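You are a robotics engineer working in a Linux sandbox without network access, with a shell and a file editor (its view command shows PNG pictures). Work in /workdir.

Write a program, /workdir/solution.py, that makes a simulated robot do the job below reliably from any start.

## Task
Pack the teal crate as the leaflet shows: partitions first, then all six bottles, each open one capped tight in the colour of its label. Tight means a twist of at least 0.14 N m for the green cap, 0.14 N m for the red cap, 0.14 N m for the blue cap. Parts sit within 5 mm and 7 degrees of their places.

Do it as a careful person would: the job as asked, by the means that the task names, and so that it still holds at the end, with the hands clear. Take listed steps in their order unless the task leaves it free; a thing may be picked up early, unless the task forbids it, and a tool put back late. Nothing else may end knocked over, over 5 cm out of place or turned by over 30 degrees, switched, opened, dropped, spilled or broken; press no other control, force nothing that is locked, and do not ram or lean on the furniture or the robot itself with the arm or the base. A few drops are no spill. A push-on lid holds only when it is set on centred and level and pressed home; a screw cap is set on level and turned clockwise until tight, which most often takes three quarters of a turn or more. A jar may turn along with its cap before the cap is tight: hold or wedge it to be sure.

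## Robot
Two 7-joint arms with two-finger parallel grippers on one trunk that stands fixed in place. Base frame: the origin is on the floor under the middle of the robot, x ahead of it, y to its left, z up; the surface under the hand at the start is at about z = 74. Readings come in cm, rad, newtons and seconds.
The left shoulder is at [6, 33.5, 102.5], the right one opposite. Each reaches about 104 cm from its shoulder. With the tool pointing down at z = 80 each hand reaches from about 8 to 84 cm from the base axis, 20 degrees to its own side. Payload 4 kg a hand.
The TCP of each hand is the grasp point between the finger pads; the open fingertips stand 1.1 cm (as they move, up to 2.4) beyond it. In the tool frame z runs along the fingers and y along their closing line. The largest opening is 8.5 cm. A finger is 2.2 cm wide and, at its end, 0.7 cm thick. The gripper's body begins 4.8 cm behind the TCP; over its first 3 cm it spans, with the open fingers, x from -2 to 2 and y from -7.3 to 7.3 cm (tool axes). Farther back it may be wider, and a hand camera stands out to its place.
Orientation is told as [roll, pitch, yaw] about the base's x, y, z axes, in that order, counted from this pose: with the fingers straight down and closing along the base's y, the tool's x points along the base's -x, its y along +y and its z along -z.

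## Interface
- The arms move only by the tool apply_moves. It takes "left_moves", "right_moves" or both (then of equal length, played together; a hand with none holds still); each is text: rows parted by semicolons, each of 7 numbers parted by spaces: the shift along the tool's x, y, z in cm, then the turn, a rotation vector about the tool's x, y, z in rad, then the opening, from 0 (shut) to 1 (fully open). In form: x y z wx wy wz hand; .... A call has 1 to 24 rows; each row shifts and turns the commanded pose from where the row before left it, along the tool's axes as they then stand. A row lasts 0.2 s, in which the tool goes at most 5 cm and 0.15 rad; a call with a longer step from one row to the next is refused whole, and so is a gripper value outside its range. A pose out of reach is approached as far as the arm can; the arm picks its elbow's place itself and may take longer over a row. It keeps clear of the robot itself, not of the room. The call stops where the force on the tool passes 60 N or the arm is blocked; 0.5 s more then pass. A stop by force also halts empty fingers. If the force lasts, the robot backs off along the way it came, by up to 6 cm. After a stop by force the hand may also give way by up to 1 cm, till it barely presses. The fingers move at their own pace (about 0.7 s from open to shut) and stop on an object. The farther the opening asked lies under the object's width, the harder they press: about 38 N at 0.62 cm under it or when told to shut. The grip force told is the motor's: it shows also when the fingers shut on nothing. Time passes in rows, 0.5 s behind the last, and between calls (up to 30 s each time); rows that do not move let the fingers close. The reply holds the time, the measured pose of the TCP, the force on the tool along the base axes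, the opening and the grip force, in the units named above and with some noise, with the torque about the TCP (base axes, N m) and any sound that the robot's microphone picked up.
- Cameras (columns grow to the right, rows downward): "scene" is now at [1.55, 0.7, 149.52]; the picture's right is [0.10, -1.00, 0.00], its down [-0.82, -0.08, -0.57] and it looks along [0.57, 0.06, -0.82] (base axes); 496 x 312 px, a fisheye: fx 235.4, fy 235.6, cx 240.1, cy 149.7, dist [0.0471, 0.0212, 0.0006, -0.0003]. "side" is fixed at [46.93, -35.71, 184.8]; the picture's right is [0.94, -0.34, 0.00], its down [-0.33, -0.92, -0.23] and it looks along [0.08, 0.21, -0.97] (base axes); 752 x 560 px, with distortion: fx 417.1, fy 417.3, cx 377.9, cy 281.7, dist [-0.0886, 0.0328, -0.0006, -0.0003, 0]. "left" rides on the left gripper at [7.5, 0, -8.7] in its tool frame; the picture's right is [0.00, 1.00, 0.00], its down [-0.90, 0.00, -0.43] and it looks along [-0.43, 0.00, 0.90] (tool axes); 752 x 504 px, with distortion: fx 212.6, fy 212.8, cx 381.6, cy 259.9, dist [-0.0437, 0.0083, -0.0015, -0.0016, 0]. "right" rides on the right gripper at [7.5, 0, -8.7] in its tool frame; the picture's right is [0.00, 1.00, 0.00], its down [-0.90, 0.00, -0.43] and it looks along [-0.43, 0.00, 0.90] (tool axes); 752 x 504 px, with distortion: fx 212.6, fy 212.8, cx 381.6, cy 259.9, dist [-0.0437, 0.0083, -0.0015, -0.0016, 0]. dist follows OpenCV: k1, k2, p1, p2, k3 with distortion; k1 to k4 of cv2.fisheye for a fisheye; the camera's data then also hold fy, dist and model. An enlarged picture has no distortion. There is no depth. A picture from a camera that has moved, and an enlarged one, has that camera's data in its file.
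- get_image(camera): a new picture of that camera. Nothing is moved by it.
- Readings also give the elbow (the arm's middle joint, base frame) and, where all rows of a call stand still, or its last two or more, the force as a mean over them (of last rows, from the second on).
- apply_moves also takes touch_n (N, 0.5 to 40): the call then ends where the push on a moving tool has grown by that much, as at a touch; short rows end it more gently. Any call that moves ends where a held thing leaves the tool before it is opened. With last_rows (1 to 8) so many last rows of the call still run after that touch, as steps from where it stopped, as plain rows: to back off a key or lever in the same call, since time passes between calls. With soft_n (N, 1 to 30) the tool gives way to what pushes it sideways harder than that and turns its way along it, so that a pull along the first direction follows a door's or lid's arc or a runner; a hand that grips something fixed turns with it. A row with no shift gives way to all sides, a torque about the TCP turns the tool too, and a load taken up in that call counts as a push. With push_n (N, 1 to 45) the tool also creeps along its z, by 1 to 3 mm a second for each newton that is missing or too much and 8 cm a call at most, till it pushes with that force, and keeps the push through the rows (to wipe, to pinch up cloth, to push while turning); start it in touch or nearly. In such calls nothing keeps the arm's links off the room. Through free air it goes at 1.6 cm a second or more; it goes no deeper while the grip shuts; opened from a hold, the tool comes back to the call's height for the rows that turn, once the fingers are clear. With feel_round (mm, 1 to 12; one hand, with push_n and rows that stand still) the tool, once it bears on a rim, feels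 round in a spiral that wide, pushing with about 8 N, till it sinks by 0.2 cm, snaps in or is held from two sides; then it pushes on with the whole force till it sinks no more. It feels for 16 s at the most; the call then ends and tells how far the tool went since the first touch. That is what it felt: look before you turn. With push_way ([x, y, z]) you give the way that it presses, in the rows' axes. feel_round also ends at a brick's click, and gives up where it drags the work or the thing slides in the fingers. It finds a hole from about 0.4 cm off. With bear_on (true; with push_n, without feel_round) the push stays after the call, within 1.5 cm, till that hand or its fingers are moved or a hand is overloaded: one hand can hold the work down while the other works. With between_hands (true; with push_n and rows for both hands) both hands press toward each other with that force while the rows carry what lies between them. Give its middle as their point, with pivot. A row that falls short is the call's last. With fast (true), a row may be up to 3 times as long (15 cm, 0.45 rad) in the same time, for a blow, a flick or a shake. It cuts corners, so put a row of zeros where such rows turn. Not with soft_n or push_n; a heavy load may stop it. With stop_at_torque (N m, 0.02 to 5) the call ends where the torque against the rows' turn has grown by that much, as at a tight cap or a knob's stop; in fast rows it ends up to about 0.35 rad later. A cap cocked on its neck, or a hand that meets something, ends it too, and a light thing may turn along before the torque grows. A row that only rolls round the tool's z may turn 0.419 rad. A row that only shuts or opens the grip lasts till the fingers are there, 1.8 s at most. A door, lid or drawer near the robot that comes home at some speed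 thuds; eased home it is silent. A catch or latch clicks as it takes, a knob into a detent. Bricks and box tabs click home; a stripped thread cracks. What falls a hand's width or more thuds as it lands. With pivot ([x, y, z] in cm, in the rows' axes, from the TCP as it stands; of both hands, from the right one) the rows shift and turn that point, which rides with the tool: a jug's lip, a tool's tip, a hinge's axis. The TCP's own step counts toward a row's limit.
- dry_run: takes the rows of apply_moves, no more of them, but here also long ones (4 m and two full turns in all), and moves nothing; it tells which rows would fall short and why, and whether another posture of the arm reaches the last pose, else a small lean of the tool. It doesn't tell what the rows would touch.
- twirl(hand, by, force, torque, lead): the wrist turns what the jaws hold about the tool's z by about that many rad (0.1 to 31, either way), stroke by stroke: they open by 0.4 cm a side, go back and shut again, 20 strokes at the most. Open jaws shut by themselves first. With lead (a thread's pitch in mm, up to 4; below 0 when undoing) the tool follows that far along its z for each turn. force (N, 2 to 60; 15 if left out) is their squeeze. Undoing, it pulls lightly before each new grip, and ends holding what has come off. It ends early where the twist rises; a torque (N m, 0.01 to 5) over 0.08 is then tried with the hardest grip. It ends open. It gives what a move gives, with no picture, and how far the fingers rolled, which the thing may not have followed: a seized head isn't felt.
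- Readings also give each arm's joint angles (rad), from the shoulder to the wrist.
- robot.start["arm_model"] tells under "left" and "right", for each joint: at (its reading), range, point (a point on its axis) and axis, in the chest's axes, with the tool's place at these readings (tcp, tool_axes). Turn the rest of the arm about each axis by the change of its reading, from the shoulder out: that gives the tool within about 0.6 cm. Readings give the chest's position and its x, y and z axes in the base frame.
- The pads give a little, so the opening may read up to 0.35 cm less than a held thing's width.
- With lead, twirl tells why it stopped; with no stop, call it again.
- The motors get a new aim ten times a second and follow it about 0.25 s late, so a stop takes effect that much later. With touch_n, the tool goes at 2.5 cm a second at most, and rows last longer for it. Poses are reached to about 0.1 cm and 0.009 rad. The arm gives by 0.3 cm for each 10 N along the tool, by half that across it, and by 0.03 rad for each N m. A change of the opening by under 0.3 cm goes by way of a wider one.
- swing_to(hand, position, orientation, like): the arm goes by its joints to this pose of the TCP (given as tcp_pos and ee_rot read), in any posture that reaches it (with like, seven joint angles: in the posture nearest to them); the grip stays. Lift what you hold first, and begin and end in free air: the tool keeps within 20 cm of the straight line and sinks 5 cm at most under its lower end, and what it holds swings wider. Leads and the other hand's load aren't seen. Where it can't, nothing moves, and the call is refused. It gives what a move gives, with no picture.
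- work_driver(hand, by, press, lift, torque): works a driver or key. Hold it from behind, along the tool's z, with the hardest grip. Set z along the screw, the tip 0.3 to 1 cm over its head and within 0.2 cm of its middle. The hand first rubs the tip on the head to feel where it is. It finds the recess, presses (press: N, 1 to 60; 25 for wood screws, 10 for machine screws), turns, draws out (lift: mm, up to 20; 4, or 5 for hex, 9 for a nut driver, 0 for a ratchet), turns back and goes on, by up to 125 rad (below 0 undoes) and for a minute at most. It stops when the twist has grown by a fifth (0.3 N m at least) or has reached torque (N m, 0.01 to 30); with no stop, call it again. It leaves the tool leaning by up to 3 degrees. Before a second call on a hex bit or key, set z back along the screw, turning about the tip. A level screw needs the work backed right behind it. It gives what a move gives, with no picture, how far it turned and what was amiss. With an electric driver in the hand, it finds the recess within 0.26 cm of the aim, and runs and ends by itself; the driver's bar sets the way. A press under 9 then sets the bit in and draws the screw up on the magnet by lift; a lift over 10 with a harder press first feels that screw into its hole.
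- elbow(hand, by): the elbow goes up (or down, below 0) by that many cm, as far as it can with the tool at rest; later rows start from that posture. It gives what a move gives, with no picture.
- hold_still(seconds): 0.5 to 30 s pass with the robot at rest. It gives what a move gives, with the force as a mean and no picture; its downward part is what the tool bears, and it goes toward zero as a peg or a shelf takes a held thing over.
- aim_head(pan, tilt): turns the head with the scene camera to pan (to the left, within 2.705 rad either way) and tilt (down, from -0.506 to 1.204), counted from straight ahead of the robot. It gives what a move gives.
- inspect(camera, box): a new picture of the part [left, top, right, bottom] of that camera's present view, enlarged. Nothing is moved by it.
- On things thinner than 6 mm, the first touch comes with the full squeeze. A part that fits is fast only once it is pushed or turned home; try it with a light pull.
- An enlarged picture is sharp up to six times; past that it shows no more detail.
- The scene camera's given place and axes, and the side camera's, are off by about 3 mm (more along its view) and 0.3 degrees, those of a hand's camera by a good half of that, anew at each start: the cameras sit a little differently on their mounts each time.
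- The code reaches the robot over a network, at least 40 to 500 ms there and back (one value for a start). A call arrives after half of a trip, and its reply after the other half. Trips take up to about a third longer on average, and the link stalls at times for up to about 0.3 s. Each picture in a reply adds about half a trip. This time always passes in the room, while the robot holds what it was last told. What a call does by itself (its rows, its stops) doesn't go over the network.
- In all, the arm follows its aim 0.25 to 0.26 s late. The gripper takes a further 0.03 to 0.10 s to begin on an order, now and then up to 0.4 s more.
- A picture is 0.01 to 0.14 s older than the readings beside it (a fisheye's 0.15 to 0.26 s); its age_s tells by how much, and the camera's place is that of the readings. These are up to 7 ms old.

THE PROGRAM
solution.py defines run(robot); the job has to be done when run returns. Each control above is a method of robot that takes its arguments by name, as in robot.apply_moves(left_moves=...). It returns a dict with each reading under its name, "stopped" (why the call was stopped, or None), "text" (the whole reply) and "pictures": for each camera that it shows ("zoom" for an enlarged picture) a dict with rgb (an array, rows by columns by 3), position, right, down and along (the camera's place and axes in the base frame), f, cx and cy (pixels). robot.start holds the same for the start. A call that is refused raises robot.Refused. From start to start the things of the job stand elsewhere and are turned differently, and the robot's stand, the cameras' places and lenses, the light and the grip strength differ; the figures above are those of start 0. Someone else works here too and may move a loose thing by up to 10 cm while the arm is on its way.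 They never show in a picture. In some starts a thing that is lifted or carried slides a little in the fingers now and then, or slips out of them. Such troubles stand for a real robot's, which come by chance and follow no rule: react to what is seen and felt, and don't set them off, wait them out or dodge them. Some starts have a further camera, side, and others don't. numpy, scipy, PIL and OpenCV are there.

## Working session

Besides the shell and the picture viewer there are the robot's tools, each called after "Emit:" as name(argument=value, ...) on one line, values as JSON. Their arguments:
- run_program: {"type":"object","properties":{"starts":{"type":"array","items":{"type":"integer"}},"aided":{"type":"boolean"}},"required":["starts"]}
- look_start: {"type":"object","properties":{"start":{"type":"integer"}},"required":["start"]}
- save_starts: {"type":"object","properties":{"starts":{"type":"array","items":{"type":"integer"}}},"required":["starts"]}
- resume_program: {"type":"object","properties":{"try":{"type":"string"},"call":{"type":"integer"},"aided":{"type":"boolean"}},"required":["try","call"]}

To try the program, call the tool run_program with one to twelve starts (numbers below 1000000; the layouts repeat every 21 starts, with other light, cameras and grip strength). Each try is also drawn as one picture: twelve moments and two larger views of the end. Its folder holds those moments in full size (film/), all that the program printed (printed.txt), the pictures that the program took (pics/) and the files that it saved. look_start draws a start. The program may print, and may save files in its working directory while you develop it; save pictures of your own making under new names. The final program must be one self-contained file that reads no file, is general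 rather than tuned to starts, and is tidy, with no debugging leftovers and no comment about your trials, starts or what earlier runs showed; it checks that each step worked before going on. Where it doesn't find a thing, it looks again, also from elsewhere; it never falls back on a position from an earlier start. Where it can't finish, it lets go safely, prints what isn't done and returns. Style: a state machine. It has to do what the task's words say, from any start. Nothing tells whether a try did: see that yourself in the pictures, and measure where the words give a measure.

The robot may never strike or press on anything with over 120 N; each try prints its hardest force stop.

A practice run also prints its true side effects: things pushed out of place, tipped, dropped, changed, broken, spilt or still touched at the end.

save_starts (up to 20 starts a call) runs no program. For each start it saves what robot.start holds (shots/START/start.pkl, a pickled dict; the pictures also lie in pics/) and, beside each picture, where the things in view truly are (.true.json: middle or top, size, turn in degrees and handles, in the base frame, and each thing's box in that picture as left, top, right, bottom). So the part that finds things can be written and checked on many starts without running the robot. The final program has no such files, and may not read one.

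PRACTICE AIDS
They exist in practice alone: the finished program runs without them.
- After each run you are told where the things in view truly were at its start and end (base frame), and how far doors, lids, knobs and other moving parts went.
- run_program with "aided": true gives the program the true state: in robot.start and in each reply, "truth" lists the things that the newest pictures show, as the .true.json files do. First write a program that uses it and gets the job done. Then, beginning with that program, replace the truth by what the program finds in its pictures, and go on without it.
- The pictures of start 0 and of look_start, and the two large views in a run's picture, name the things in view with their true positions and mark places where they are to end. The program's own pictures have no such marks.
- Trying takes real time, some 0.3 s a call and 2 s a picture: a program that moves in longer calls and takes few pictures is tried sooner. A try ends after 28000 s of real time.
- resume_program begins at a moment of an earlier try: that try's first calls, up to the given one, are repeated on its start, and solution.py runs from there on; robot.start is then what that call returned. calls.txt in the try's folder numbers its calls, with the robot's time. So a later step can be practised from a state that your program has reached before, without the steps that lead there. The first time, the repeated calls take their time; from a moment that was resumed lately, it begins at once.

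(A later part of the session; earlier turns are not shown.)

```bash
cd /workdir && sed -n 150,320p src/3_sight.py
```

```text
        like = ndimage.uniform_filter1d(like, 3, axis=1)
        leaves = np.clip(np.roll(like, 3, 1) - np.roll(like, -3, 1), 0, 1)
        contrast = (step / (bright + 0.2)) ** 2
        return (offsets + peak * (after - before) / (2 * (2 * step - before - after) + 1e-9),
                peak * contrast / (contrast + 0.02 ** 2) * (0.3 + 0.7 * leaves))


def colour_scores(pieces, frames, pictures):
    """From 0 to 1 for each frame: how well the pictures show the pieces' colours there. What is hidden counts 0.25."""
    scores, weights = [], []
    for piece in pieces:
        points = carried(frames, piece.spots)
        matches, count, faced = np.zeros((3,) + points.shape[:2])
        for picture in pictures:
            like, shown = picture.read(picture.colour_map(piece.colour), points)
            facing = True
            if piece.facing is not None:
                ray = picture.camera[:3, 3] - points
                square = (piece.facing @ np.swapaxes(frames[:, :3, :3], 1, 2) * ray).sum(2) / norm(ray)
                facing = np.clip(2.5 * square - 0.25, 0, 1)
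            matches, count, faced = matches + like * shown * facing, count + shown * facing, np.maximum(faced, facing)
        scores.append((((matches + 0.0075) / (count + 0.03) * faced).sum(1) + 0.125) / (faced.sum(1) + 0.5))
        weights.append(np.clip(faced.mean(1), 0.01, 0.35))
    return np.exp(np.average(np.log(scores), 0, np.array(weights)))


@dataclass
class Fit:
    change: np.ndarray
    error: np.ndarray           # of each part of the change
    quality: float              # from 0 to 1: how much of the outline lies on fitting edges
    points: int


def align(pieces, pictures, place, spread):
    """Lays the pieces' outlines on the pictures' edges.

    place(change, picture) gives the pieces' frame after a change, whose parts may be off by the given spread.
    """
    spread = np.array(spread, float)
    free = np.diag(spread)[spread > 0]
    amounts, fit = np.zeros(len(free)), Fit(0 * spread, spread, 0.0, 0)
    for share in (1.0, 0.15):
        lines = []
        for picture in pictures:
            now = place(amounts @ free, picture)
            points, outwards, colours = picture.contour(pieces, now)
            if len(points):
                pixels = picture.project(carried(now, points))
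                moved = [picture.project(carried(place(amounts @ free + step / 100, picture), points)) for step in free]
                lines.append((picture, pixels, outwards, colours, 100 * ((moved - pixels) * outwards).sum(2).T))
        if not lines:
            break
        slopes = np.vstack([line[-1] for line in lines])
        reach = int(np.clip(2 * share * norm(slopes).max(), 4, 70))
        offsets, strength = map(np.vstack, zip(*[line[0].edges(*line[1:4], reach) for line in lines]))
        width = max(reach / 12, 1.0)
        step = best_guess(slopes, strength, width) if share == 1 else 0 * amounts
        for sigma in np.geomspace(width + 1, 1.0, 6):
            match = strength * np.exp(-0.5 * ((offsets - (slopes @ step)[:, None]) / sigma) ** 2)
            weights = match / (match.sum(1, keepdims=True) + 0.3) / 4
            certainty = (slopes.T * weights.sum(1)) @ slopes + np.eye(len(free))
            step = np.linalg.solve(certainty, slopes.T @ (weights * offsets).sum(1) - amounts)
        amounts = amounts + step
        fit = Fit(amounts @ free, np.sqrt(np.diag(np.linalg.inv(certainty))) @ free,
                  match.max(1).sum() / (len(slopes) + 8), len(slopes))
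    return fit


def best_guess(slopes, strength, width):
    """Out of many changes, the one that brings most outline points onto edges."""
    table = ndimage.gaussian_filter1d(ndimage.maximum_filter1d(strength, int(2 * width) | 1, axis=1), width, axis=1)
    guesses = np.random.default_rng(0).normal(size=(1500, slopes.shape[1])) * np.linspace(0, 1.2, 1500)[:, None] ** 0.5
    columns = np.clip(np.rint(slopes @ guesses.T).astype(int) + table.shape[1] // 2, 0, table.shape[1] - 1)
    return guesses[(np.take_along_axis(table, columns, 1).sum(0) - 0.3 * norm(guesses) ** 2).argmax()]


@dataclass
class Sighting:
    frame: np.ndarray
    colour: float               # from 0 to 1: how well the colours fit
    fit: Fit

    @property
    def score(self):
        return self.colour * self.fit.quality


def sight(pieces, pictures, start, spread, pivot=None):
    """Where the pieces fit the pictures best, within the given spread of the frame."""
    fit = align(pieces, pictures, lambda change, _: nudged(start, change, pivot), spread)
    found = nudged(start, fit.change, pivot)
    return Sighting(found, colour_scores(pieces, found[None], pictures)[0], fit)


def seek(pieces, pictures, frames, spread):
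    """Picks the most likely of many frames by colour, and the best of those by the outline."""
    noise = np.random.default_rng(0).normal(size=(80, 6)) * spread
    scores, sightings = colour_scores(pieces, frames, pictures), []
    enough = 0.7 * scores.max()
    while len(sightings) < 4 and scores.max() >= enough:
        start = frames[scores.argmax()]
        scores[distance(frames, start) < 6 * max(spread)] = -1
        for share in (1.0, 0.5):
            near = nudged(start, share * noise)
            start = near[colour_scores(pieces, near, pictures).argmax()]
        sightings.append(sight(pieces, pictures, start, spread))
    return max(sightings, key=lambda sighting: sighting.score)


def seek_tumbled(thing, pictures, points):
    """Like seek, for a thing that lies any way round: where it was last seen, or at one of the points."""
    random, pieces = np.random.default_rng(0), thing.pieces()
    corners = np.vstack([piece.corners for piece in pieces])[::5 if thing.round else 1]
    around = [Piece(pieces[0].colour, None, thing.halo())]
    middle, unit = at(z=thing.height / 2), np.array([1, 1, 1, 0.25, 0.25, 0.25])

    def on_table(frames):
        frames[:, 2, 3] += np.maximum(TABLE - carried(frames, corners)[..., 2].min(1), 0)
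        return frames

    def rate(frames):
        return colour_scores(pieces, frames, pictures) * (1 - 0.8 * colour_scores(around, frames, pictures))

    glow = colour_scores([Piece(pieces[0].colour, None, np.zeros((1, 3)))], at(*points.T), pictures)
    frames = at(*np.repeat(points[np.argsort(-glow - 0.1 * random.random(len(glow)))[:400]], 40, 0).T)
    frames[:, :3, :3] = Rotation.random(len(frames), random).as_matrix()
    frames = on_table(frames @ at(*-pieces[0].corners.mean(0)))
    scores, starts, sightings = rate(frames), [] if thing.frame is None else [thing.frame], []
    for _ in range(14):
        start = frames[scores.argmax()]
        scores[distance(frames, start) < 8] = -1
        for share in np.geomspace(1.3, 0.2, 9):
            changes = np.vstack([np.zeros(6), share * unit * random.normal(size=(150, 6))])
            near = on_table(nudged(start, changes, start @ middle))
            start = near[rate(near).argmax()]
        starts += [start, levelled(start @ middle) @ np.linalg.inv(middle)]
    for start in starts:
        start = sight(pieces, pictures, start, 0.5 * unit, start @ middle).frame
        sightings.append(sight(pieces, pictures, start, 0.2 * unit, start @ middle))
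    return max(sightings, key=lambda sighting: sighting.score)


def unevenness(pictures, points):
    """How much the brightness varies among the points."""
    spreads = []
    for picture in pictures:
        colours, shown = picture.read(picture.rgb, points)
        if shown.mean() > 0.5:
            bright = colours[shown].mean(1)
            spreads.append(bright.std() / bright.mean())
    return np.median(spreads) if spreads else 0.0


def slottedness(pictures, plate, place):
    """How clearly slots show where the partition has none if it lies as the frame says."""
    total = 0.0
    for picture in pictures:
        ray = picture.camera[:3, 3] - place[:3, 3]
        for strokes in plate.plain_patch():
            colours, shown = picture.read(picture.rgb, carried(place, strokes))
            if shown.mean() > 0.7:
                row = colours.mean(1)
                trend = np.linspace(row[:4].mean(0), row[-4:].mean(0), len(row))
                total += min(norm(row - trend).std() / row.mean(), 0.2) * abs(ray @ place[:3, 1]) / norm(ray)
    return total
```

```bash
cd /workdir && cat src/5_job.py
```

```text
# --------------------------------------------------------------------------------------------------- job

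TRIES = 8                       # for each thing
SNUG = 0.29                     # N m: the twist at which a cap counts as tight, well over the 0.14 asked for
NOTABLE = {"plate": 0.35, "bottle": 0.3, "cap": 0.12}        # a slide in the fingers that is more than noise
FEELERS = ((0, 0), (0, 0), (1, 0), (-1, 0), (0, 1), (0, -1), (2, 0), (-2, 0))       # offsets to try after a bump
LOOKOUTS = ((52, 14), (50, 42), (70, 30), (66, 4))          # spots for the left hand to search from


def shifted(route, before, after):
    """The route moved along with a thing whose frame has changed."""
    result = pose_of(after @ np.linalg.inv(before) @ frame(route))
    result[..., 5] = route[..., 5] + wrapped(result[..., 5] - route[..., 5])
    return result


class Packer:
    """The state machine: each state is a method that does one step, checks it and returns the next state."""

    def __init__(self, robot):
        readings = dict(robot.start)
        self.arms = [Arm(robot, name, readings) for name in ("left", "right")]
        self.crate, self.holder = Thing("crate", "crate", "teal"), Thing("partition holder", "holder", "wood")
        self.parts = parts_list()
        self.things = [Thing("leaflet", "leaflet", "paper"), self.crate] + self.parts + [self.holder]
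        self.eyes = Eyes(robot, self.arms, self.things)
        self.thing, self.arm = self.crate, self.arms[0]     # what is being worked on, and by which arm
        self.plan = self.rescue = self.route = self.first_sight = None
        self.bumps = 0

    def run(self):
        state = self.survey
        for _ in range(600):
            try:
                state = state()
            except Exception as trouble:
                print(f"Trouble with the {self.thing.name}: {trouble}")
                self.thing.failures += 1
                state = self.recover
            if state is None or self.thing.failures >= TRIES:
                break
        self.finish()

    # Moving about

    def other(self, arm):
        return self.arms[arm is self.arms[0]]

    def nearer_arm(self, thing):
        return min(self.arms, key=lambda arm: norm(thing.position - arm.shoulder))

    def travel(self, arm, pose, joints=None):
        """Takes an empty hand to the pose by a swing high over the table."""
        high = arm.aloft(pose)
        joints = arm.posture(high) if joints is None else joints
        if arm.aim[2] < ALOFT - 1:
            arm.go(arm.aloft(arm.aim))
        between = pose_of(arm.chain(np.linspace(arm.joints, joints, 12)[1:-1])[0])
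        if clearance(between, arm.opening, skins(self.things)).min() < 1:
            arm.swing(arm.rest, arm.rest_joints)
        arm.swing(high, joints)
        if pose[2] < high[2] - 0.1:
            arm.go(arm.near_aim(pose))

    def park(self, arm):
        if norm(arm.aim - arm.rest) > 0.1:
            self.travel(arm, arm.rest, arm.rest_joints)
        if arm.opening < FULL_OPENING:
            arm.grip(FULL_OPENING)

    def look_down_on(self, thing, turn=1.5):
        """Brings the nearer hand over the thing, for a clear view of it."""
        arm = self.arm = self.nearer_arm(thing)
        self.park(self.other(arm))
        self.travel(arm, lookout(arm, thing.position, (arm.side * turn) % TURN, 26))
        arm.grip(FULL_OPENING)
        return arm

    def withdraw(self, arm):
        """Lets go and takes the hand straight out from between the things."""
        arm.load, arm.aim = None, arm.pose
        if arm.aim[2] < ALOFT - 1:
            arm.grip(min(arm.width + SLACK, FULL_OPENING))
            arm.aim, wrist = arm.pose, frame(arm.pose)[:3, 2]
            if wrist[2] < 0.4:
                arm.go(arm.aim + (*4.5 * wrist[:2], 0, 0, 0, 0), pace=0.8)
            arm.go(lifted(arm.aim, 3), arm.aloft(arm.aim, 4), pace=(0.8, 2.5))
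        arm.grip(FULL_OPENING)

    def put_down(self, arm):
        """Swings the load over the end of its grasp's route, and lowers it there until it touches."""
        arm.move(arm.overhead(arm.aim))
        arm.swing(arm.overhead(arm.grasp.route[0]), arm.grasp.joints)
        high, near, low = arm.near_aim(arm.grasp.route)
        arm.go(high)
        if not arm.move(near, pace=0.5, touch_n=4):
            arm.move(lifted(low, -0.5), pace=0.25, touch_n=3)

    def back_off(self, grasp):
        """Takes a hand away from a thing that the other one holds."""
        arm = grasp.arm
        arm.load = None
        arm.grip(grasp.opening)
        arm.go(arm.near_aim(grasp.route[0]), pace=0.8)
        self.park(arm)

    # Looking

    def locate(self, thing, arm=None):
        """Finds a thing close to where it is thought to be. Tells its frame before."""
        before = thing.frame
        if not self.eyes.locate(arm or self.arm, thing):
            raise Trouble(f"the {thing.name} is not where it was")
        if thing.bottle and thing.packed:
            thing.bottle.frame = at(*thing.position[:2], thing.bottle.position[2])
        return before

    def views(self):
        """Sets of pictures of the whole table: first with the hands out of the way, then from more and more spots."""
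        for arm in self.arms:
            self.park(arm)
        pictures = self.eyes.head_views() + [self.eyes.overview(arm.name) for arm in self.arms]
        yield pictures
        for (x, y), arm in itertools.product(LOOKOUTS, self.arms):
            self.park(self.other(arm))
            self.travel(arm, lookout(arm, np.array([x, y * arm.side]), np.pi + 1.6 * arm.side, 36))
            pictures = pictures[-2:] + [self.eyes.overview(arm.name)]
            yield pictures

    def close_ups(self, thing, points):
        """Pictures of the points round a thing, from those of three sides that a hand can get to."""
        arm = self.arm = self.nearer_arm(thing)
        self.park(self.other(arm))
        pictures = []
        for turn in (0.9, 3.0, 5.2)[::-arm.side]:
            with contextlib.suppress(Trouble):
                self.travel(arm, lookout(arm, points.mean(0), turn, 25, back=5))
                pictures.append(self.eyes.picture(arm.name, points))
        return pictures

    def search(self, wanted):
        """Looks for all that stands on the table, for as long as a wanted thing is missing. Tells what is missing."""
        missing = [thing for thing in self.things if thing.kind != "plate" and not thing.packed]
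        for pictures in self.views():
            missing = [thing for thing in missing if not self.eyes.find(thing, pictures, places(thing))]
            if not set(missing) & set(wanted):
                break
        return missing

    def seat(self):
        """Where the present thing belongs."""
        if self.thing.bottle:
            return at(*self.thing.bottle.position) @ at(z=CAP_HOME)
        return self.crate.frame @ self.thing.seat

    def check_load(self):
        """Checks that the load is still in the fingers, and follows it where it has slid."""
        arm = self.arm
        if not arm.holding:
            raise Trouble("it slipped out of the fingers")
        slide = self.eyes.in_hand(arm, arm.grasp.hold) @ np.linalg.inv(self.first_sight)
        slid = norm(carried(slide, arm.load.ends) - arm.load.ends).max()
        arm.hold = slide @ arm.grasp.hold if slid > NOTABLE[arm.load.kind] else arm.grasp.hold
        arm.load.frame = frame(arm.pose) @ np.linalg.inv(arm.hold)

    # States that prepare the job

    def survey(self):
        """Looks over the table for the crate."""
        if self.crate in self.search([self.crate]):
            raise Trouble("it is nowhere to be seen")
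        return self.calibrate

    def calibrate(self):
        """Learns how the cameras sit on their mounts, from views of the crate from several sides."""
        for arm in self.arms:
            pictures = []
            for turn, height in ((0.7, 28), (2.2, 19), (4.1, 28), (5.6, 19))[::-arm.side]:
                self.travel(arm, lookout(arm, self.crate.position, turn, height))
                if not pictures:
                    self.locate(self.crate, arm)
                pictures.append(self.eyes.picture(arm.name, self.crate.surroundings(1.5)))
            self.eyes.calibrate_hand(arm, pictures, self.crate)
            self.park(arm)
        self.eyes.calibrate_head(self.crate)
        return self.choose_side

    def choose_side(self):
        """The crate is alike both ways round: the open bottles go to the side where the hands can tighten them."""
        def cost(side):
            model = [Thing("crate", "crate", "teal", frame=side)] + parts_list()
            for part in model[1:]:
                part.frame, part.capped = side @ part.seat, True
            fixed = [thing for thing in model + self.things[:1] if thing.kind != "cap"]
            plans = [plan_tightening(self.arms, cap, cap.bottle.position, -side[:3, 1], skins(fixed, cap.bottle))
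                     for cap in model if cap.kind == "cap"]
            return sum(plan.cost if plan else 100 for plan in plans)

        self.search([thing for thing in self.things if thing.kind not in ("leaflet", "plate")])
        sides = [side for side in (self.crate.frame, self.crate.frame @ at(yaw=np.pi)) if side[0, 1] > -0.5]
        self.crate.frame = min(sides, key=cost) if len(sides) > 1 else sides[0]
        return self.choose_part

    def choose_part(self):
        """Takes the parts in the leaflet's order, and then the caps that are still to be tightened."""
        for self.thing in self.parts:
            if self.thing.round and self.thing.frame is None and not self.thing.failures:
                return self.find_fallen
        for self.thing in self.parts:
            if self.thing.frame is None:
                return self.find_partitions if self.thing.kind == "plate" else self.find_fallen
            if not self.thing.packed:
                return self.approach
        for self.thing in self.parts:
            if self.thing.kind == "cap" and not self.thing.tight:
                return self.hold_bottle
        return self.inspect_work

    def find_partitions(self):
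        """Finds from above how the holder is turned and which partition stands in which groove."""
        if self.holder.frame is None:
            raise Trouble("its holder is nowhere to be seen")
        arm = self.look_down_on(self.holder, 1.5 + 0.7 * (self.thing.failures % 3))
        pictures = [self.eyes.picture(arm.name, self.holder.surroundings(7))]
        if not self.eyes.find(self.holder, pictures, places(self.holder, 6)):
            raise Trouble("its holder is not where it was")
        self.eyes.find_plates([self.eyes.picture(arm.name, self.holder.surroundings(3))], self.holder)
        return self.find_fallen if self.thing.frame is None else self.approach

    # States that bring a part to its place

    def approach(self):
        """Brings a hand over the thing and looks whether it is still there."""
        thing, before = self.thing, self.thing.frame
        direct = None if thing.fallen else plan_transfer(self.arms, thing, self.seat(), self.things)
        self.rescue = None if direct else plan_rescue(self.arms, thing, self.seat(), self.things)
        if not direct and not self.rescue:
            return self.shove
        plan = self.plan = direct or self.rescue.pick
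        arm = self.arm = plan.arm
        self.park(self.other(arm))
        self.travel(arm, plan.route[0], plan.joints)
        if self.eyes.refresh(arm):
            return self.approach
        if not thing.fallen:
            self.locate(thing)
        if distance(before, thing.frame) > 1.5:
            return self.approach
        plan.route = arm.near_aim(shifted(plan.route, before, thing.frame))
        return self.grasp

    def grasp(self):
        """Looks once more from just above the thing, then goes down round it and shuts the fingers."""
        arm, thing, plan = self.arm, self.thing, self.plan
        arm.go(plan.route[1], opening=plan.opening)
        before = self.locate(thing)
        if distance(before, thing.frame) > 1:
            return self.approach
        plan.route = shifted(plan.route, before, thing.frame)
        arm.go(plan.route[1])
        if arm.move(plan.route[2], pace=0.35, touch_n=4):
            raise Trouble("the fingers met something on the way down")
        arm.settle(plan.route[2])
        thing.base, self.bumps = None, 0
        arm.take(thing, plan)
        return self.lift_fallen if self.rescue else self.lift

    def lift(self):
        """Notes how the thing looks in the fingers, and lifts it off."""
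        arm, (_, near, low) = self.arm, self.plan.route
        arm.wait()
        self.first_sight = self.eyes.in_hand(arm, arm.hold) if self.thing.round else arm.hold
        arm.go(near if self.thing.kind == "plate" else lifted(low, SKIM[self.thing.kind]), pace=0.6)
        return self.carry

    def carry(self):
        """Carries the thing a stretch of its way, and looks ahead before the next one."""
        arm = self.arm
        if self.thing.round or not arm.holding:
            self.check_load()
        self.eyes.refresh(arm)
        self.route, poses, heights = plan_delivery(arm, self.seat(), self.things)
        stops = [index for index in range(4, min(10, len(poses) - 5)) if heights[index:index + 2].max() < 4]
        arm.go(*poses[:stops[-1] + 1 if stops else None], pace=STRIDE + 0.1)
        return self.carry if stops else self.line_up

    def line_up(self):
        """Looks where exactly the thing's place is, and brings it right over that."""
        arm, thing, seat, hover = self.arm, self.thing, self.seat(), self.arm.aim
        goal = frame(self.route[2]) @ np.linalg.inv(arm.hold)
        self.check_load()
        if not self.eyes.locate(arm, self.crate) and not self.eyes.refresh(arm):
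            raise Trouble("the crate is not where it was")
        if distance(seat, self.seat()) > 1.2:
            return self.carry
        if thing.kind == "cap":
            arm.go(lifted(hover, 2), over_mouth(arm, thing.bottle, self.eyes.mounts[arm.name][:3, 3]), pace=2)
            self.eyes.locate_mouth(arm, thing.bottle)
            arm.go(lifted(hover, 2), hover, pace=2)
        low = arm.near_aim(pose_of(self.seat() @ np.linalg.inv(seat) @ goal @ arm.hold))
        self.route = np.array([self.route[0], lifted(low, entry_height(thing) + 0.6), low])
        return self.insert

    def insert(self):
        """Lowers the thing by feel; where it bumps into something, it is lined up again a little to one side."""
        arm, thing = self.arm, self.thing
        offset = at(yaw=self.route[2, 5])[:3, :2] @ FEELERS[self.bumps] * (0.25 if thing.kind == "bottle" else 0.17)
        _, entry, low = self.route + (*offset, 0, 0, 0)
        arm.go(arm.eased(lifted(entry, max(arm.aim[2] - entry[2], 0)), reach=72.7), pace=1.0)
        if not arm.move(entry, pace=0.4, touch_n=4):
            arm.settle(entry)
            if thing.kind == "cap":
                arm.move(lifted(low, -0.2), pace=0.12, touch_n=2.5)
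            elif not arm.move(lifted(entry, -1.8), pace=0.1, touch_n=2.5 + self.bumps / 2):
                arm.move(lifted(low, 0.6), lifted(low, -0.6), pace=(0.4, 0.12), touch_n=4 + self.bumps)
            if arm.holding and arm.pose[2] - low[2] < (0.75 if thing.kind == "cap" else 1.4):
                return self.screw if thing.kind == "cap" else self.release
        self.bumps += 1
        arm.go(lifted(arm.aim, entry[2] + 0.7 - arm.aim[2]), pace=0.8)
        if self.bumps == len(FEELERS):
            raise Trouble("it does not go into its place")
        return self.line_up

    def screw(self):
        """Turns the cap down its thread under a light push, stroke by stroke, until the bottle turns along."""
        arm, cap = self.arm, self.thing
        axis, start, turned, angle = cap.position, arm.pose, 0.0, 0.0
        first, last = (free_turn(arm, axis, way, skins(self.things, cap, cap.bottle)) for way in (1, -1))
        down = (-frame(start)[2, :3] * arm.TO_TOOL).tolist()
        arm.load, cap.base, cap.bottle.capped = None, self.crate, True
        while True:
            stroke = min(angle - last, 2.1 * TURN - turned)
            stopped = arm.move(*about_axis(arm.aim, axis, steps(0, -stroke)), spin=0.14, push_n=8, push_way=down)
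            if stopped or abs(arm.width - cap.width) > 0.35:
                raise Trouble(f"it does not turn down: {stopped}")
            turned += stroke
            if turned > 2.05 * TURN:
                return self.release
            arm.grip(cap.width + SLACK)
            arm.aim = arm.pose
            sunk = min(start[2] - arm.aim[2], 0.3)
            arm.go(*about_axis(lifted(start, -sunk), axis, steps(angle - stroke, first)), spin=0.14)
            arm.grip(0)
            angle = first

    def release(self):
        """Lets go, goes up and looks whether the thing is in its place."""
        arm, thing = self.arm, self.thing
        self.withdraw(arm)
        self.eyes.locate(arm, self.crate)
        thing.frame = at(*thing.position[:2], self.seat()[2, 3]) if thing.round else self.seat()
        thing.base = self.crate
        if not self.eyes.locate(arm, thing):
            raise Trouble("it does not show in its place")
        return self.choose_part

    # States that tighten a cap

    def hold_bottle(self):
        """One hand takes the bottle by its shoulder, so that it cannot turn along with its cap."""
        cap = self.thing
        plan = self.plan = plan_tightening(self.arms, cap, cap.bottle.position, -self.crate.frame[:3, 1],
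                                           skins(self.things, cap, cap.bottle))
        if plan is None:
            raise Trouble("the hands cannot both reach it")
        arm, before = plan.holder, cap.bottle.frame
        self.arm = arm
        self.park(plan.turner)
        self.travel(arm, plan.holder_route[0], plan.holder_joints)
        if self.eyes.refresh(arm):
            return self.hold_bottle
        self.locate(cap)
        plan.holder_route = shifted(plan.holder_route, before, cap.bottle.frame)
        plan.turner_route = shifted(plan.turner_route, before, cap.bottle.frame)
        arm.go(plan.holder_route[1], pace=1.5, spin=0.08, opening=SHOULDER_WIDTH + 1.0)
        arm.settle(plan.holder_route[1])
        if arm.move(plan.holder_route[2], pace=0.3, touch_n=4):
            raise Trouble("the holding hand met something")
        arm.settle(plan.holder_route[2])
        arm.grip(0)
        if abs(arm.width - SHOULDER_WIDTH) > 0.5:
            raise Trouble(f"the holding hand shut to {arm.width} cm")
        return self.take_cap

    def take_cap(self):
        """The other hand comes down round the cap."""
        cap, plan = self.thing, self.plan
        arm, before = plan.turner, cap.bottle.frame
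        self.arm = arm
        self.travel(arm, plan.turner_route[0], plan.turner_joints)
        self.locate(cap)
        self.route = shifted(plan.turner_route, before, cap.bottle.frame)
        arm.go(self.route[1], opening=cap.width + 1.0)
        arm.settle(self.route[1])
        if arm.move(self.route[2], pace=0.3, touch_n=4):
            raise Trouble("the turning hand met something")
        return self.tighten

    def tighten(self):
        """Turns the cap in small steps, with a grip light enough to slip before the thread strips."""
        arm, cap, low, twists = self.arm, self.thing, self.route[2], [0.0]
        for stroke in range(8):
            arm.settle(low)
            arm.wait()
            rest = arm.reading("torque")[2]
            arm.grip(cap.width - 0.5 - 0.1 * stroke)
            for pose in about_axis(low, cap.bottle.position, -np.arange(0.1, self.plan.stroke, 0.1)):
                arm.go(pose)
                arm.wait()
                twists.append(arm.reading("torque")[2] - rest)
                if np.mean(sorted(twists)[-2:]) > SNUG:
                    cap.tight = True
                    return self.let_go
            arm.grip(cap.width + SLACK)
            arm.go(*about_axis(low, cap.bottle.position, steps(arm.aim[5] - low[5], 0)), spin=0.14)
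        raise Trouble("it does not get tight")

    def let_go(self):
        """Takes the turning hand away, then the holding one."""
        plan = self.plan
        self.withdraw(plan.turner)
        self.eyes.locate(plan.turner, self.crate)
        self.locate(self.thing)
        self.park(plan.turner)
        plan.holder.grip(SHOULDER_WIDTH + 1.0)
        plan.holder.go(plan.holder_route[1], plan.holder_route[0], pace=(0.8, 1.5), spin=0.08)
        return self.choose_part

    # States that get a fallen part upright

    def find_fallen(self):
        """Searches the table for the thing lying any way round, and makes sure of it from close by."""
        thing = self.thing
        everywhere = grid(*(np.arange(*span, 1.3) for span in (*WORKSPACE, (TABLE + 0.4, CLEAR))))
        around = grid(*[np.linspace(-1, 1, 17)] * 3) * (4 if thing.kind == "cap" else 9)
        for pictures in self.views():
            if thing.kind == "bottle" and self.eyes.find(thing, pictures, places(thing)):
                return self.choose_part
            if self.eyes.find_tumbled(thing, pictures, everywhere):
                points = thing.middle[:3, 3] + around
                if self.eyes.find_tumbled(thing, self.close_ups(thing, points), points):
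                    return self.choose_part
            thing.lose()
        raise Trouble("it is nowhere to be seen")

    def shove(self):
        """Pushes a partition or cap that the fingers cannot get round into the open."""
        thing = self.thing
        loose = thing.kind != "bottle" and not thing.base and not thing.is_over(self.crate)
        plan = loose and plan_shove(self.arms, thing, self.things)
        if not plan:
            raise Trouble("no hand can take it")
        arm = self.arm = plan.arm
        self.park(self.other(arm))
        self.travel(arm, plan.route[0], plan.joints)
        _, near, low, end = arm.near_aim(plan.route)
        arm.go(near, opening=0)
        arm.move(low, pace=0.3, touch_n=3)
        arm.move(arm.aim + end - low, pace=0.4, touch_n=6)
        self.withdraw(arm)
        thing.lose()
        thing.failures += 1
        return self.find_fallen

    def lift_fallen(self):
        """Lifts the thing high enough to be turned over."""
        arm, low = self.arm, self.plan.route[2]
        arm.go(lifted(low, 2), arm.aloft(low, 10), pace=(0.6, 1.5))
        arm.move(arm.overhead(arm.aim))
        if not arm.holding:
            raise Trouble("it slipped out of the fingers")
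        return self.hand_over if self.rescue.giving else self.land

    def hand_over(self):
        """One hand holds the thing out in mid-air, and the other takes it by a better hold."""
        thing, giving, taking = self.thing, self.rescue.giving, self.rescue.taking
        arm = taking.arm
        arm.grip(taking.opening)
        giving.arm.swing(giving.route[0], giving.joints)
        arm.swing(taking.route[0], taking.joints)
        try:
            giving.arm.go(giving.arm.near_aim(giving.route[1]), pace=1.5)
            self.locate(thing, arm)
            near, there = arm.near_aim(pose_of(thing.frame @ taking.hold @ at(z=np.array([5, 0]))))
            arm.go(near, pace=1.0)
            if arm.move(there, pace=0.35, touch_n=4):
                raise Trouble("the second hand met something")
            arm.settle(there)
            arm.take(thing, self.rescue.landing)
        except Trouble:
            self.back_off(taking)
            raise
        self.arm = arm
        self.back_off(giving)
        return self.land

    def land(self):
        """Turns the thing upright. A partition is then carried on; anything else is stood on the table first."""
        arm, thing = self.arm, self.thing
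        arm.grasp, self.first_sight = self.rescue.landing, arm.hold
        if thing.kind == "plate":
            arm.swing(arm.overhead(arm.grasp.route[0]), arm.grasp.joints)
            return self.carry
        self.put_down(arm)
        self.withdraw(arm)
        thing.lose()
        thing.failures += 1
        return self.find_fallen

    # States that check and mend

    def inspect_work(self):
        """Looks from above whether every bottle and cap is in its place."""
        self.thing = self.crate
        self.look_down_on(self.crate)
        self.locate(self.crate)
        for self.thing in self.parts:
            if self.thing.round:
                self.locate(self.thing)
        return None

    def free_hands(self):
        for arm in sorted(self.arms, key=lambda arm: abs(arm.pose[4])):
            if arm.holding:
                self.put_down(arm)
            self.withdraw(arm)

    def recover(self):
        """Frees both hands after a step has failed, and looks where the things are now."""
        thing = self.thing
        self.free_hands()
        if thing is self.crate and not any(part.packed for part in self.parts):
            return self.survey
        in_crate = thing is not self.crate and thing.frame is not None and thing.is_over(self.crate)
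        for other in self.search([self.crate]):
            if other.round:
                other.lose()
        if in_crate:
            return self.look_in_crate
        if thing is not self.crate:
            thing.lose()
        return self.choose_part

    def look_in_crate(self):
        """Looks whether the present thing is in its place after all."""
        thing = self.thing
        arm = self.look_down_on(self.crate, 0.8 + 0.7 * (thing.failures % 3))
        self.locate(self.crate)
        thing.frame, thing.base = self.seat(), self.crate
        if not self.eyes.locate(arm, thing):
            thing.lose()
        if thing.bottle:
            thing.bottle.capped = thing.packed
        return self.choose_part

    def finish(self):
        """Leaves the hands empty and clear of the things, and tells what is not done."""
        try:
            self.free_hands()
            for arm in self.arms:
                self.park(arm)
        except Exception as trouble:
            print(f"The hands could not be parked: {trouble}")
        undone = [f"the {part.name} is not {'tight' if part.packed else 'in its place'}"
                  for part in self.parts if not part.packed or part.kind == "cap" and not part.tight]
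        print("Not done: " + "; ".join(undone) if undone else "The crate is packed and the caps are tight.")


def run(robot):
    Packer(robot).run()
```

```bash
cd /workdir && cat dev/w.py dev/b_rescue.py dev/drop_real.py dev/watch.py dev/show.sh dev/resc.sh dev/sub.py; ls dev; ls runs | tail -30
```

```text
"""Offline access to the pictures logged by watch.py."""
import sys;sys.path.insert(0,'/workdir/dev');sys.path.insert(0,'/workdir')
import logs,time,copy,pickle,collections,glob,os
exec(''.join(open(f'/workdir/src/{f}.py').read() for f in('1_model','2_arm','3_sight','3b_eyes','4_plan','4b_rescue')))
np.set_printoptions(precision=2,suppress=True,linewidth=170)
TRUE_NAME={"crate":"refill crate","first short partition":"short partition","second short partition":"short partition"}
def things_of(e):
    T=[Thing('leaflet','leaflet','paper'),Thing('crate','crate','teal')]+parts_list()+[Thing('partition holder','holder','wood')]
    D={t.name:t for t in T}
    for t in T: t.frame,b,t.capped=e['belief'][t.name][:3];t.base=b and D[b]
    return D
def true_item(e,thing,near=None):
    c=[t for t in e['seen'] if t['name']==TRUE_NAME.get(thing.name,thing.name)]
    near=thing.position if near is None else near
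    return min(c,key=lambda t:norm(np.subtract(t['centre'],near)))
def true_of(e,thing,near=None):
    t=true_item(e,thing,near)
    F=at(*t['centre'][:2],t['centre'][2]-t['size'][2]/2,yaw=np.radians(t['yaw']))
    if thing.kind in('bottle','cap'): F=at(*F[:3,3])
    elif thing.frame is not None and F[:3,0]@thing.frame[:3,0]<0: F=F@at(yaw=np.pi)
    if abs(F[2,3]-74)<0.08: F[2,3]=74
    return F
def picture(e):
    d=dict(e['pic']);d['rgb']=logs.rgb(e)
    p=Picture(d,e['cam'],e['solids']);p.raw=d['rgb'];p.rgb/=e['table'];return p
def mask(pics,T,thing):
    o=Eyes.__new__(Eyes);o.things=list(T.values());o.mask(pics,thing)
def draw(p,pieces,F,col=(255,0,255),im=None,r=10):
    im=p.raw.copy() if im is None else im
    P,o,c=p.contour(pieces,F)
    for u in p.project(carried(F,P)): cv2.circle(im,(int(u[0]*16),int(u[1]*16)),r,col,-1,cv2.LINE_AA,4)
    return im
import sys;sys.path.insert(0,'/workdir/dev')
from w import *
E=pickle.load(open('/workdir/tmp/fallen.pkl','rb'))
B={}
for f in glob.glob('/workdir/tmp/b_fallen_*.pkl'): B.update(pickle.load(open(f,'rb')))
part=int(sys.argv[-1]);only=[int(a) for a in sys.argv[1:-1]]
for k in sorted(only or B)[part::2]:
    c=E[k];e=c['near'][0];T=things_of(e);th=T[c['name']];th.base=None;th.frame=B[k][0 if k in (18,52) else 1]
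    near=[picture(x) for x in c['near']];mask(near,T,th)
    if th.kind!='bottle':
        ways=sorted((th.frame,th.frame@at(z=th.height,roll=np.pi)),key=lambda w:-w[2,2]);u,l=(unevenness(near,carried(w,th.plain_patch())) for w in ways)
        th.frame=ways[int(u>(0.22 if th.round else l))]
    th.rest()
    if not th.fallen: continue
    st=pickle.load(open(f"/workdir/runs/{c['run']}/start.pkl",'rb'));arms=[Arm(None,h,dict(st)) for h in('left','right')]
    t0=time.process_time();r=plan_rescue(arms,th,T['crate'].frame@th.seat,list(T.values()))
    s=f"{k:2d} {th.name[:5]} {th.middle[:3,3].round(1)} tilt {np.degrees(lean_of(th.frame)):3.0f} cpu {time.process_time()-t0:4.1f} "
    if r:
        s+=f"cost {r.cost:4.1f} pick {r.pick.arm.name[0]} {r.pick.cost:4.1f} w{r.pick.width:.1f} lean {np.degrees(lean_of(frame(r.pick.route[2]))):2.0f} at {r.pick.hold[:3,3].round(1)} land {r.landing.arm.name[0]} {r.landing.cost:4.1f} lean {np.degrees(lean_of(r.landing.hold)):2.0f} x {r.landing.hold[0,3]:.1f}"
        if r.giving: s+=f" meet {r.giving.cost:.1f} {r.giving.route[1][3:].round(1)} {r.taking.route[1][3:].round(1)}"
    else:
        s+=f"NONE picks {len(plan_picks(arms,th,list(T.values())))}";d=plan_shove(arms,th,list(T.values()))
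        if d: s+=f" drag {d.arm.name} {d.cost:.1f} {d.route[2]} {(d.route[3]-d.route[2])[:2]} crate {T['crate'].position}"
    if r:
        class Fake:
            class Refused(Exception): pass
            n=0;low=999;lowlink=999
            def swing_to(self,hand,position,orientation,like):
                a=[a for a in arms if a.name==hand][0];Q=np.linspace(a.joints,like,15);H=a.chain(Q)[0];self.n+=1
                if a.load: self.low=min(self.low,carried(H@np.linalg.inv(a.hold@np.eye(4))@np.linalg.inv(th0),skin0)[...,2].min())
                self.lowlink=min(self.lowlink,a.links(Q)[...,2].min())
                assert norm(H[-1,:3,3]-position)<0.3,(H[-1,:3,3],position)
                assert (a.limits[:,0]<like).all() and (a.limits[:,1]>like).all(),like
                return {f'{hand}_joint angles':like,f'{hand}_tcp_pos':position,f'{hand}_ee_rot':orientation}
        F=Fake();th0=th.frame.copy();skin0=th.skin();out=[]
        for a in arms: a.robot=F
        def sw(a,p,q):
            F.n=0;a.swing(p,q);out.append(F.n)
        def jump(a,p):
            q=a.rehearse(a.near_aim(p)[None,None],a.joints)[0][0,0];a.readings.update({f'{a.name}_joint angles':q,f'{a.name}_tcp_pos':p[:3],f'{a.name}_ee_rot':p[3:]});a.aim=a.unwound(p,q)
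        try:
            for a in arms: a.swing(a.rest,a.rest_joints)
            a=r.pick.arm;sw(a,r.pick.route[0],r.pick.joints);jump(a,a.overhead(r.pick.route[0]));a.load,a.hold=th,r.pick.hold
            if r.giving:
                sw(a,r.giving.route[0],r.giving.joints);b=r.taking.arm;sw(b,r.taking.route[0],r.taking.joints);a.load=None;sw(a,a.rest,a.rest_joints)
                jump(b,r.taking.route[1]);b.load,b.hold=th,r.landing.hold;a=b
            sw(a,a.overhead(r.landing.route[0]),r.landing.joints)
        except Exception as ex: s+=f' EXC {ex!r}'
        s+=f' stages {out} load>{F.low:.0f} links>{F.lowlink:.0f}'
    print(s,flush=True)

# ---- dev only: lets go of things early on their way, within the whole job, to practise what follows
DROP = dict(rows=None, done=set(), rng=None)
_call = Arm.call
def _drop_call(self, control, **a):
    key = f"{self.name}_moves"
    if control == "apply_moves" and self.load and DROP["rows"] is not None and key in a and DEV["state"] in ("lift", "carry"):
        rows = [r.split() for r in a[key].split(";")]; k = DROP["rows"]
        if k < len(rows):
            DROP["rows"] = None; F = frame(self.pose)
            for r in np.array(rows[:k + 3], float):
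                S = np.eye(4); S[:3, 3] = r[:3] * self.TO_TOOL; S[:3, :3] = Rotation.from_rotvec(r[3:6] * self.TO_TOOL).as_matrix(); F = F @ S
            spot = (F @ np.linalg.inv(self.hold))[:3, 3]
            if self.load.kind == "plate" or spot[2] < TABLE + 3.6:
                rows = rows[:k + 3] + [["0"] * 7 for _ in range(3)]
                for r in rows[k:]: r[6] = f"{(self.grasp.width + 1.2) / 8.5:.3f}"
                say("   DROP", self.load.name, "at", spot, DEV["state"]); DROP["done"].add(self.load.name)
                _call(self, control, **{key: ";".join(" ".join(r) for r in rows[:24])}); _call(self, "hold_still", seconds=1.0)
                self.aim = self.pose; self.opening = self.width
                raise Trouble("dropped on purpose")
        else:
            DROP["rows"] -= len(rows)
    return _call(self, control, **a)
Arm.call = _drop_call
@patch(Packer, "lift")
def _(f, self):
    rng = DROP["rng"] = DROP["rng"] or np.random.default_rng(int(1000 * self.crate.position[0]))
    DROP["rows"] = None
    if self.thing.name not in DROP["done"] and rng.random() < (0.8 if self.thing.kind == "plate" else 0.4):
        DROP["rows"] = int(rng.uniform(8, 21) if self.thing.kind == "plate" else rng.uniform(4, 14))
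    return f(self)
@patch(Packer, "approach")
def _(f, self):
    DROP["rows"] = None
    r = f(self); x = self.rescue
    if x: say(f"   RESCUE {self.thing.middle[:3, 3]} tilt {np.degrees(lean_of(self.thing.frame)):.0f} cost {x.cost:.1f} pick {x.pick.arm.name} w{x.pick.width} lean {np.degrees(lean_of(frame(x.pick.route[2]))):.0f} at {x.pick.hold[:3, 3]} land {x.landing.arm.name} at {x.landing.hold[:3, 3]}", x.giving and (x.giving.route[1], x.taking.route[1]))
    return r
@patch(Arm, "take")
def _(f, self, thing, grasp):
    try: f(self, thing, grasp)
    finally:
        if DEV["packer"].rescue: say("   take", self.name, "w", self.width, "for", grasp.width, "F", self.reading("ft_force"))
@patch(Packer, "choose_part")
def _(f, self):
    r = f(self)
    return None if r == self.hold_bottle else r


# ---- dev only: logging
import pickle, time, traceback
np.set_printoptions(precision=2, suppress=True, linewidth=200)
TRUE_NAME = {"crate": "refill crate", "first short partition": "short partition", "second short partition": "short partition"}
DEV = dict(state="", seen=[], n=0, packer=None, calls=0, T0=time.time(), truth=[])
def say(*a):
    with open("log.txt", "a") as f: print(*a, file=f)
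def note(truth):
    if not truth: return
    DEV["truth"] = truth
    names = {t["name"] for t in truth}
    keep = [t for t in DEV["seen"] if t["name"] not in names or (t["name"] == "short partition" and sum(u["name"] == "short partition" for u in truth) < 2 and all(norm(np.subtract(t["centre"], u["centre"])) > 3 for u in truth if u["name"] == t["name"]))]
    for t in truth:
        old = [u for u in DEV["seen"] if u["name"] == t["name"]]
        pk = DEV["packer"]
        if old and pk and TRUE_NAME.get(pk.thing.name, pk.thing.name) != t["name"] and min(norm(np.subtract(u["centre"], t["centre"])) for u in old) > 0.7:
            say("   TRUE MOVE", t["name"], [u["centre"] for u in old], "->", t["centre"], "tilt", t["tilt"], "yaw", t["yaw"])
    DEV["seen"] = keep + list(truth)
def versus(thing, F):
    c = [t for t in DEV["seen"] if t["name"] == TRUE_NAME.get(thing.name, thing.name)]
    if not c or thing.kind == "leaflet": return ""
    mid = lambda t: carried(F, np.array([[0, 0, t["size"][2] / 2]]))[0]
    t = min(c, key=lambda t: norm(np.subtract(t["centre"], mid(t))))
    s = f"err {mid(t) - t['centre']}"
    if not thing.round: s += f" yaw {(np.degrees(pose_of(F)[5]) - t['yaw'] + 90) % 180 - 90:.1f}"
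    return s + (f" TILT {t['tilt']}" if t["tilt"] else "") + ("" if any(t is u for u in DEV["truth"]) else " (old)")
class Spy:
    def __init__(self, robot): self._r = robot; self.start = robot.start; self.Refused = robot.Refused; note(robot.start.get("truth"))
    def __getattr__(self, k):
        f = getattr(self._r, k)
        def g(**a):
            try: r = f(**a)
            except self.Refused as e:
                arm = [x for x in DEV["packer"].arms if x.name == a.get("hand", x.name)][0]
                say("   refused", k, str(e)[:40], arm.joints, np.array(a.get("like", 0)), np.array(a.get("position", 0))); raise
            DEV["calls"] += 1
            if k in ("inspect", "get_image"): note(r.get("truth"))
            if r.get("stopped"): say("   stop:", DEV["calls"], str(r["stopped"])[:150])
            snd = [l for l in r.get("text", "").splitlines() if "sound" in l.lower() or "thud" in l.lower() or "crack" in l.lower()]
            if snd: say("   sound:", snd)
            if k == "inspect": DEV["zoom"] = r["pictures"]["zoom"]
            return r
        return g
def patch(cls, name):
    def deco(g):
        f = getattr(cls, name); setattr(cls, name, lambda self, *a, **k: g(f, self, *a, **k))
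    return deco
@patch(Eyes, "picture")
def _(f, self, camera, points):
    p = f(self, camera, points); d = dict(DEV["zoom"]); d["rgb"] = cv2.imencode(".png", d["rgb"])[1]; pk = DEV["packer"]
    pickle.dump(dict(pic=d, n=DEV["n"], arm=camera, cam=p.camera, table=self.table_colours.get(camera, 170.0), tag=DEV["state"], name=pk.thing.name, solids=self.robot_solids(camera),
                     hands={a.name: (a.pose, a.width, a.load and a.load.name, a.hold) for a in pk.arms}, seen=list(DEV["seen"]), truth=DEV["truth"], time=pk.arm.readings["time_s"],
                     belief={t.name: (t.frame, t.base and t.base.name, t.capped) for t in self.things}), open("log.pkl", "ab"))
    DEV["n"] += 1
    return p
@patch(Eyes, "accept")
def _(f, self, thing, seen, least):
    r = f(self, thing, seen, least)
    say(f"   see#{DEV['n'] - 1} {thing.name}: {'ok' if r else 'NO'} {seen.score:.2f}={seen.colour:.2f}*{seen.fit.quality:.2f} n{seen.fit.points}", pose_of(seen.frame)[[0, 1, 2, 5]], f"t{np.degrees(lean_of(seen.frame)):.0f}", versus(thing, seen.frame))
    return r
@patch(Eyes, "calibrate_hand")
def _(f, self, arm, pictures, crate):
    f(self, arm, pictures, crate); c = pose_of(self.corrections[arm.name]); say("   cal", arm.name, c[:3], np.degrees(c[3:]), versus(crate, crate.frame))
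@patch(Eyes, "calibrate_head")
def _(f, self, crate):
    f(self, crate); say("   cal head", self.head_shift)
@patch(Eyes, "locate_mouth")
def _(f, self, arm, bottle):
    b = bottle.frame; r = f(self, arm, bottle); say(f"   mouth#{DEV['n'] - 1} moved", bottle.position - b[:3, 3], versus(bottle, bottle.frame)); return r
@patch(Eyes, "in_hand")
def _(f, self, arm, *a):
    h = f(self, arm, *a); hand = frame(arm.pose); pk = DEV["packer"]
    d = pose_of(h @ np.linalg.inv(arm.grasp.hold))
    say(f"   inhand#{DEV['n'] - 1} vs plan {d[:3]} {np.degrees(d[4]):.1f} w {arm.width} plan:", versus(arm.load, hand @ np.linalg.inv(arm.grasp.hold)), "seen:", versus(arm.load, hand @ np.linalg.inv(h)))
    return h
@patch(Arm, "move")
def _(f, self, *poses, **k):
    r = f(self, *poses, **k)
    if r or "push_n" in k or "touch_n" in k: say(f"   move {'stopped' if r else 'done'} off {(self.pose - poses[-1])}", "F", self.reading("ft_force"), "T", self.reading("torque"), "w", self.width)
    return r
@patch(Arm, "wait")
def _(f, self, *a):
    f(self, *a)
    if DEV["state"] == "tighten": say("   twist", self.reading("torque"), self.reading("ft_force"), self.width, self.reading("gripper_force"), round(self.pose[5], 2))
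def watch(name):
    @patch(Packer, name)
    def _(f, self):
        DEV["state"], DEV["packer"] = name, self; t0 = time.process_time()
        say(f"{self.arm.readings['time_s']:7.1f} c{DEV['calls']} {name} [{self.thing.name}] real {time.time() - DEV['T0']:.0f}")
        try: return f(self)
        except Trouble as e:
            say("   TROUBLE", e)
            if DEV.get("quit"): self.thing.failures = 99
            raise
        except Exception: say(traceback.format_exc()); print(traceback.format_exc()); self.thing.failures = 99; raise
        finally: say(f"     .. {self.arm.name} {self.arm.aim} cpu {time.process_time() - t0:.1f}")
for _n in "survey calibrate choose_side choose_part find_partitions approach grasp lift carry line_up insert screw release hold_bottle take_cap tighten let_go inspect_work recover look_in_crate finish find_fallen lift_fallen hand_over land shove".split():
    if hasattr(Packer, _n): watch(_n)
def run(robot):
    pickle.dump(dict(robot.start), open("start.pkl", "wb"))
    Packer(Spy(robot)).run()
#!/bin/sh
# show.sh run from to : the log between two robot times, short
awk -v a=$2 -v b=$3 '/^ *[0-9]+\.[0-9] c[0-9]+ /{on=($1>=a && $1<=b)} on' /workdir/runs/$1/log.txt | grep -v '^     \.\.' | grep -v choose_part | sed -e 's/the force on the tool changed by.*/touch/' -e 's/; the commanded pose.*//' -e 's/  */ /g' | cut -c1-170
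#!/bin/sh
for d in "$@"; do echo "=== $d"; grep -E "TROUBLE|RESCUE|take |TRUE MOVE|DROP|stop:.*left the|sound|Error| (land|hand_over|release|finish|shove) " $d/log.txt | cut -c1-200 | sed 's/(array.*//; s/  */ /g; s/ F \[.*//; s/ real .*//; s/; the commanded.*//' | uniq; done
def sub(path, *pairs):
    path='/workdir/'+path;s=open(path).read()
    for a,b in zip(pairs[::2],pairs[1::2]):
        assert s.count(a)==1,(path,a,s.count(a))
        s=s.replace(a,b)
    open(path,'w').write(s)
aided_eyes.py
b_close.py
b_close2.py
b_fallen.py
b_rescue.py
b_survey.py
base0.py
callpics.py
collect.py
colstat.py
d1.py
dims.py
dims2.py
drop.py
drop_data.py
drop_modes.py
drop_real.py
fake.py
inh.py
kin_test.py
logs.py
mk_close.py
mk_fallen.py
mk_survey.py
mont.py
moves.py
rect.py
resc.sh
s1.py
s2.py
s3.py
sheet.py
show.sh
sub.py
t2.py
t3.py
t_kin.py
t_plan.py
tags.py
twists.py
two.sh
v1.py
v10.py
v2.py
v3.py
v4.py
v5.py
v6.py
v7.py
v8.py
v9.py
vis.py
w.py
watch.py
x_swing.py
023_start130
023_start131
023_start132
023_start133
023_start134
023_start135
023_start136
024_start135
025_start147
025_start148
025_start149
025_start150
025_start151
025_start152
025_start153
025_start154
025_start155
025_start156
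025_start157
026_start168
026_start169
026_start170
026_start171
026_start172
026_start173
026_start174
026_start175
026_start176
026_start177
026_start178
```

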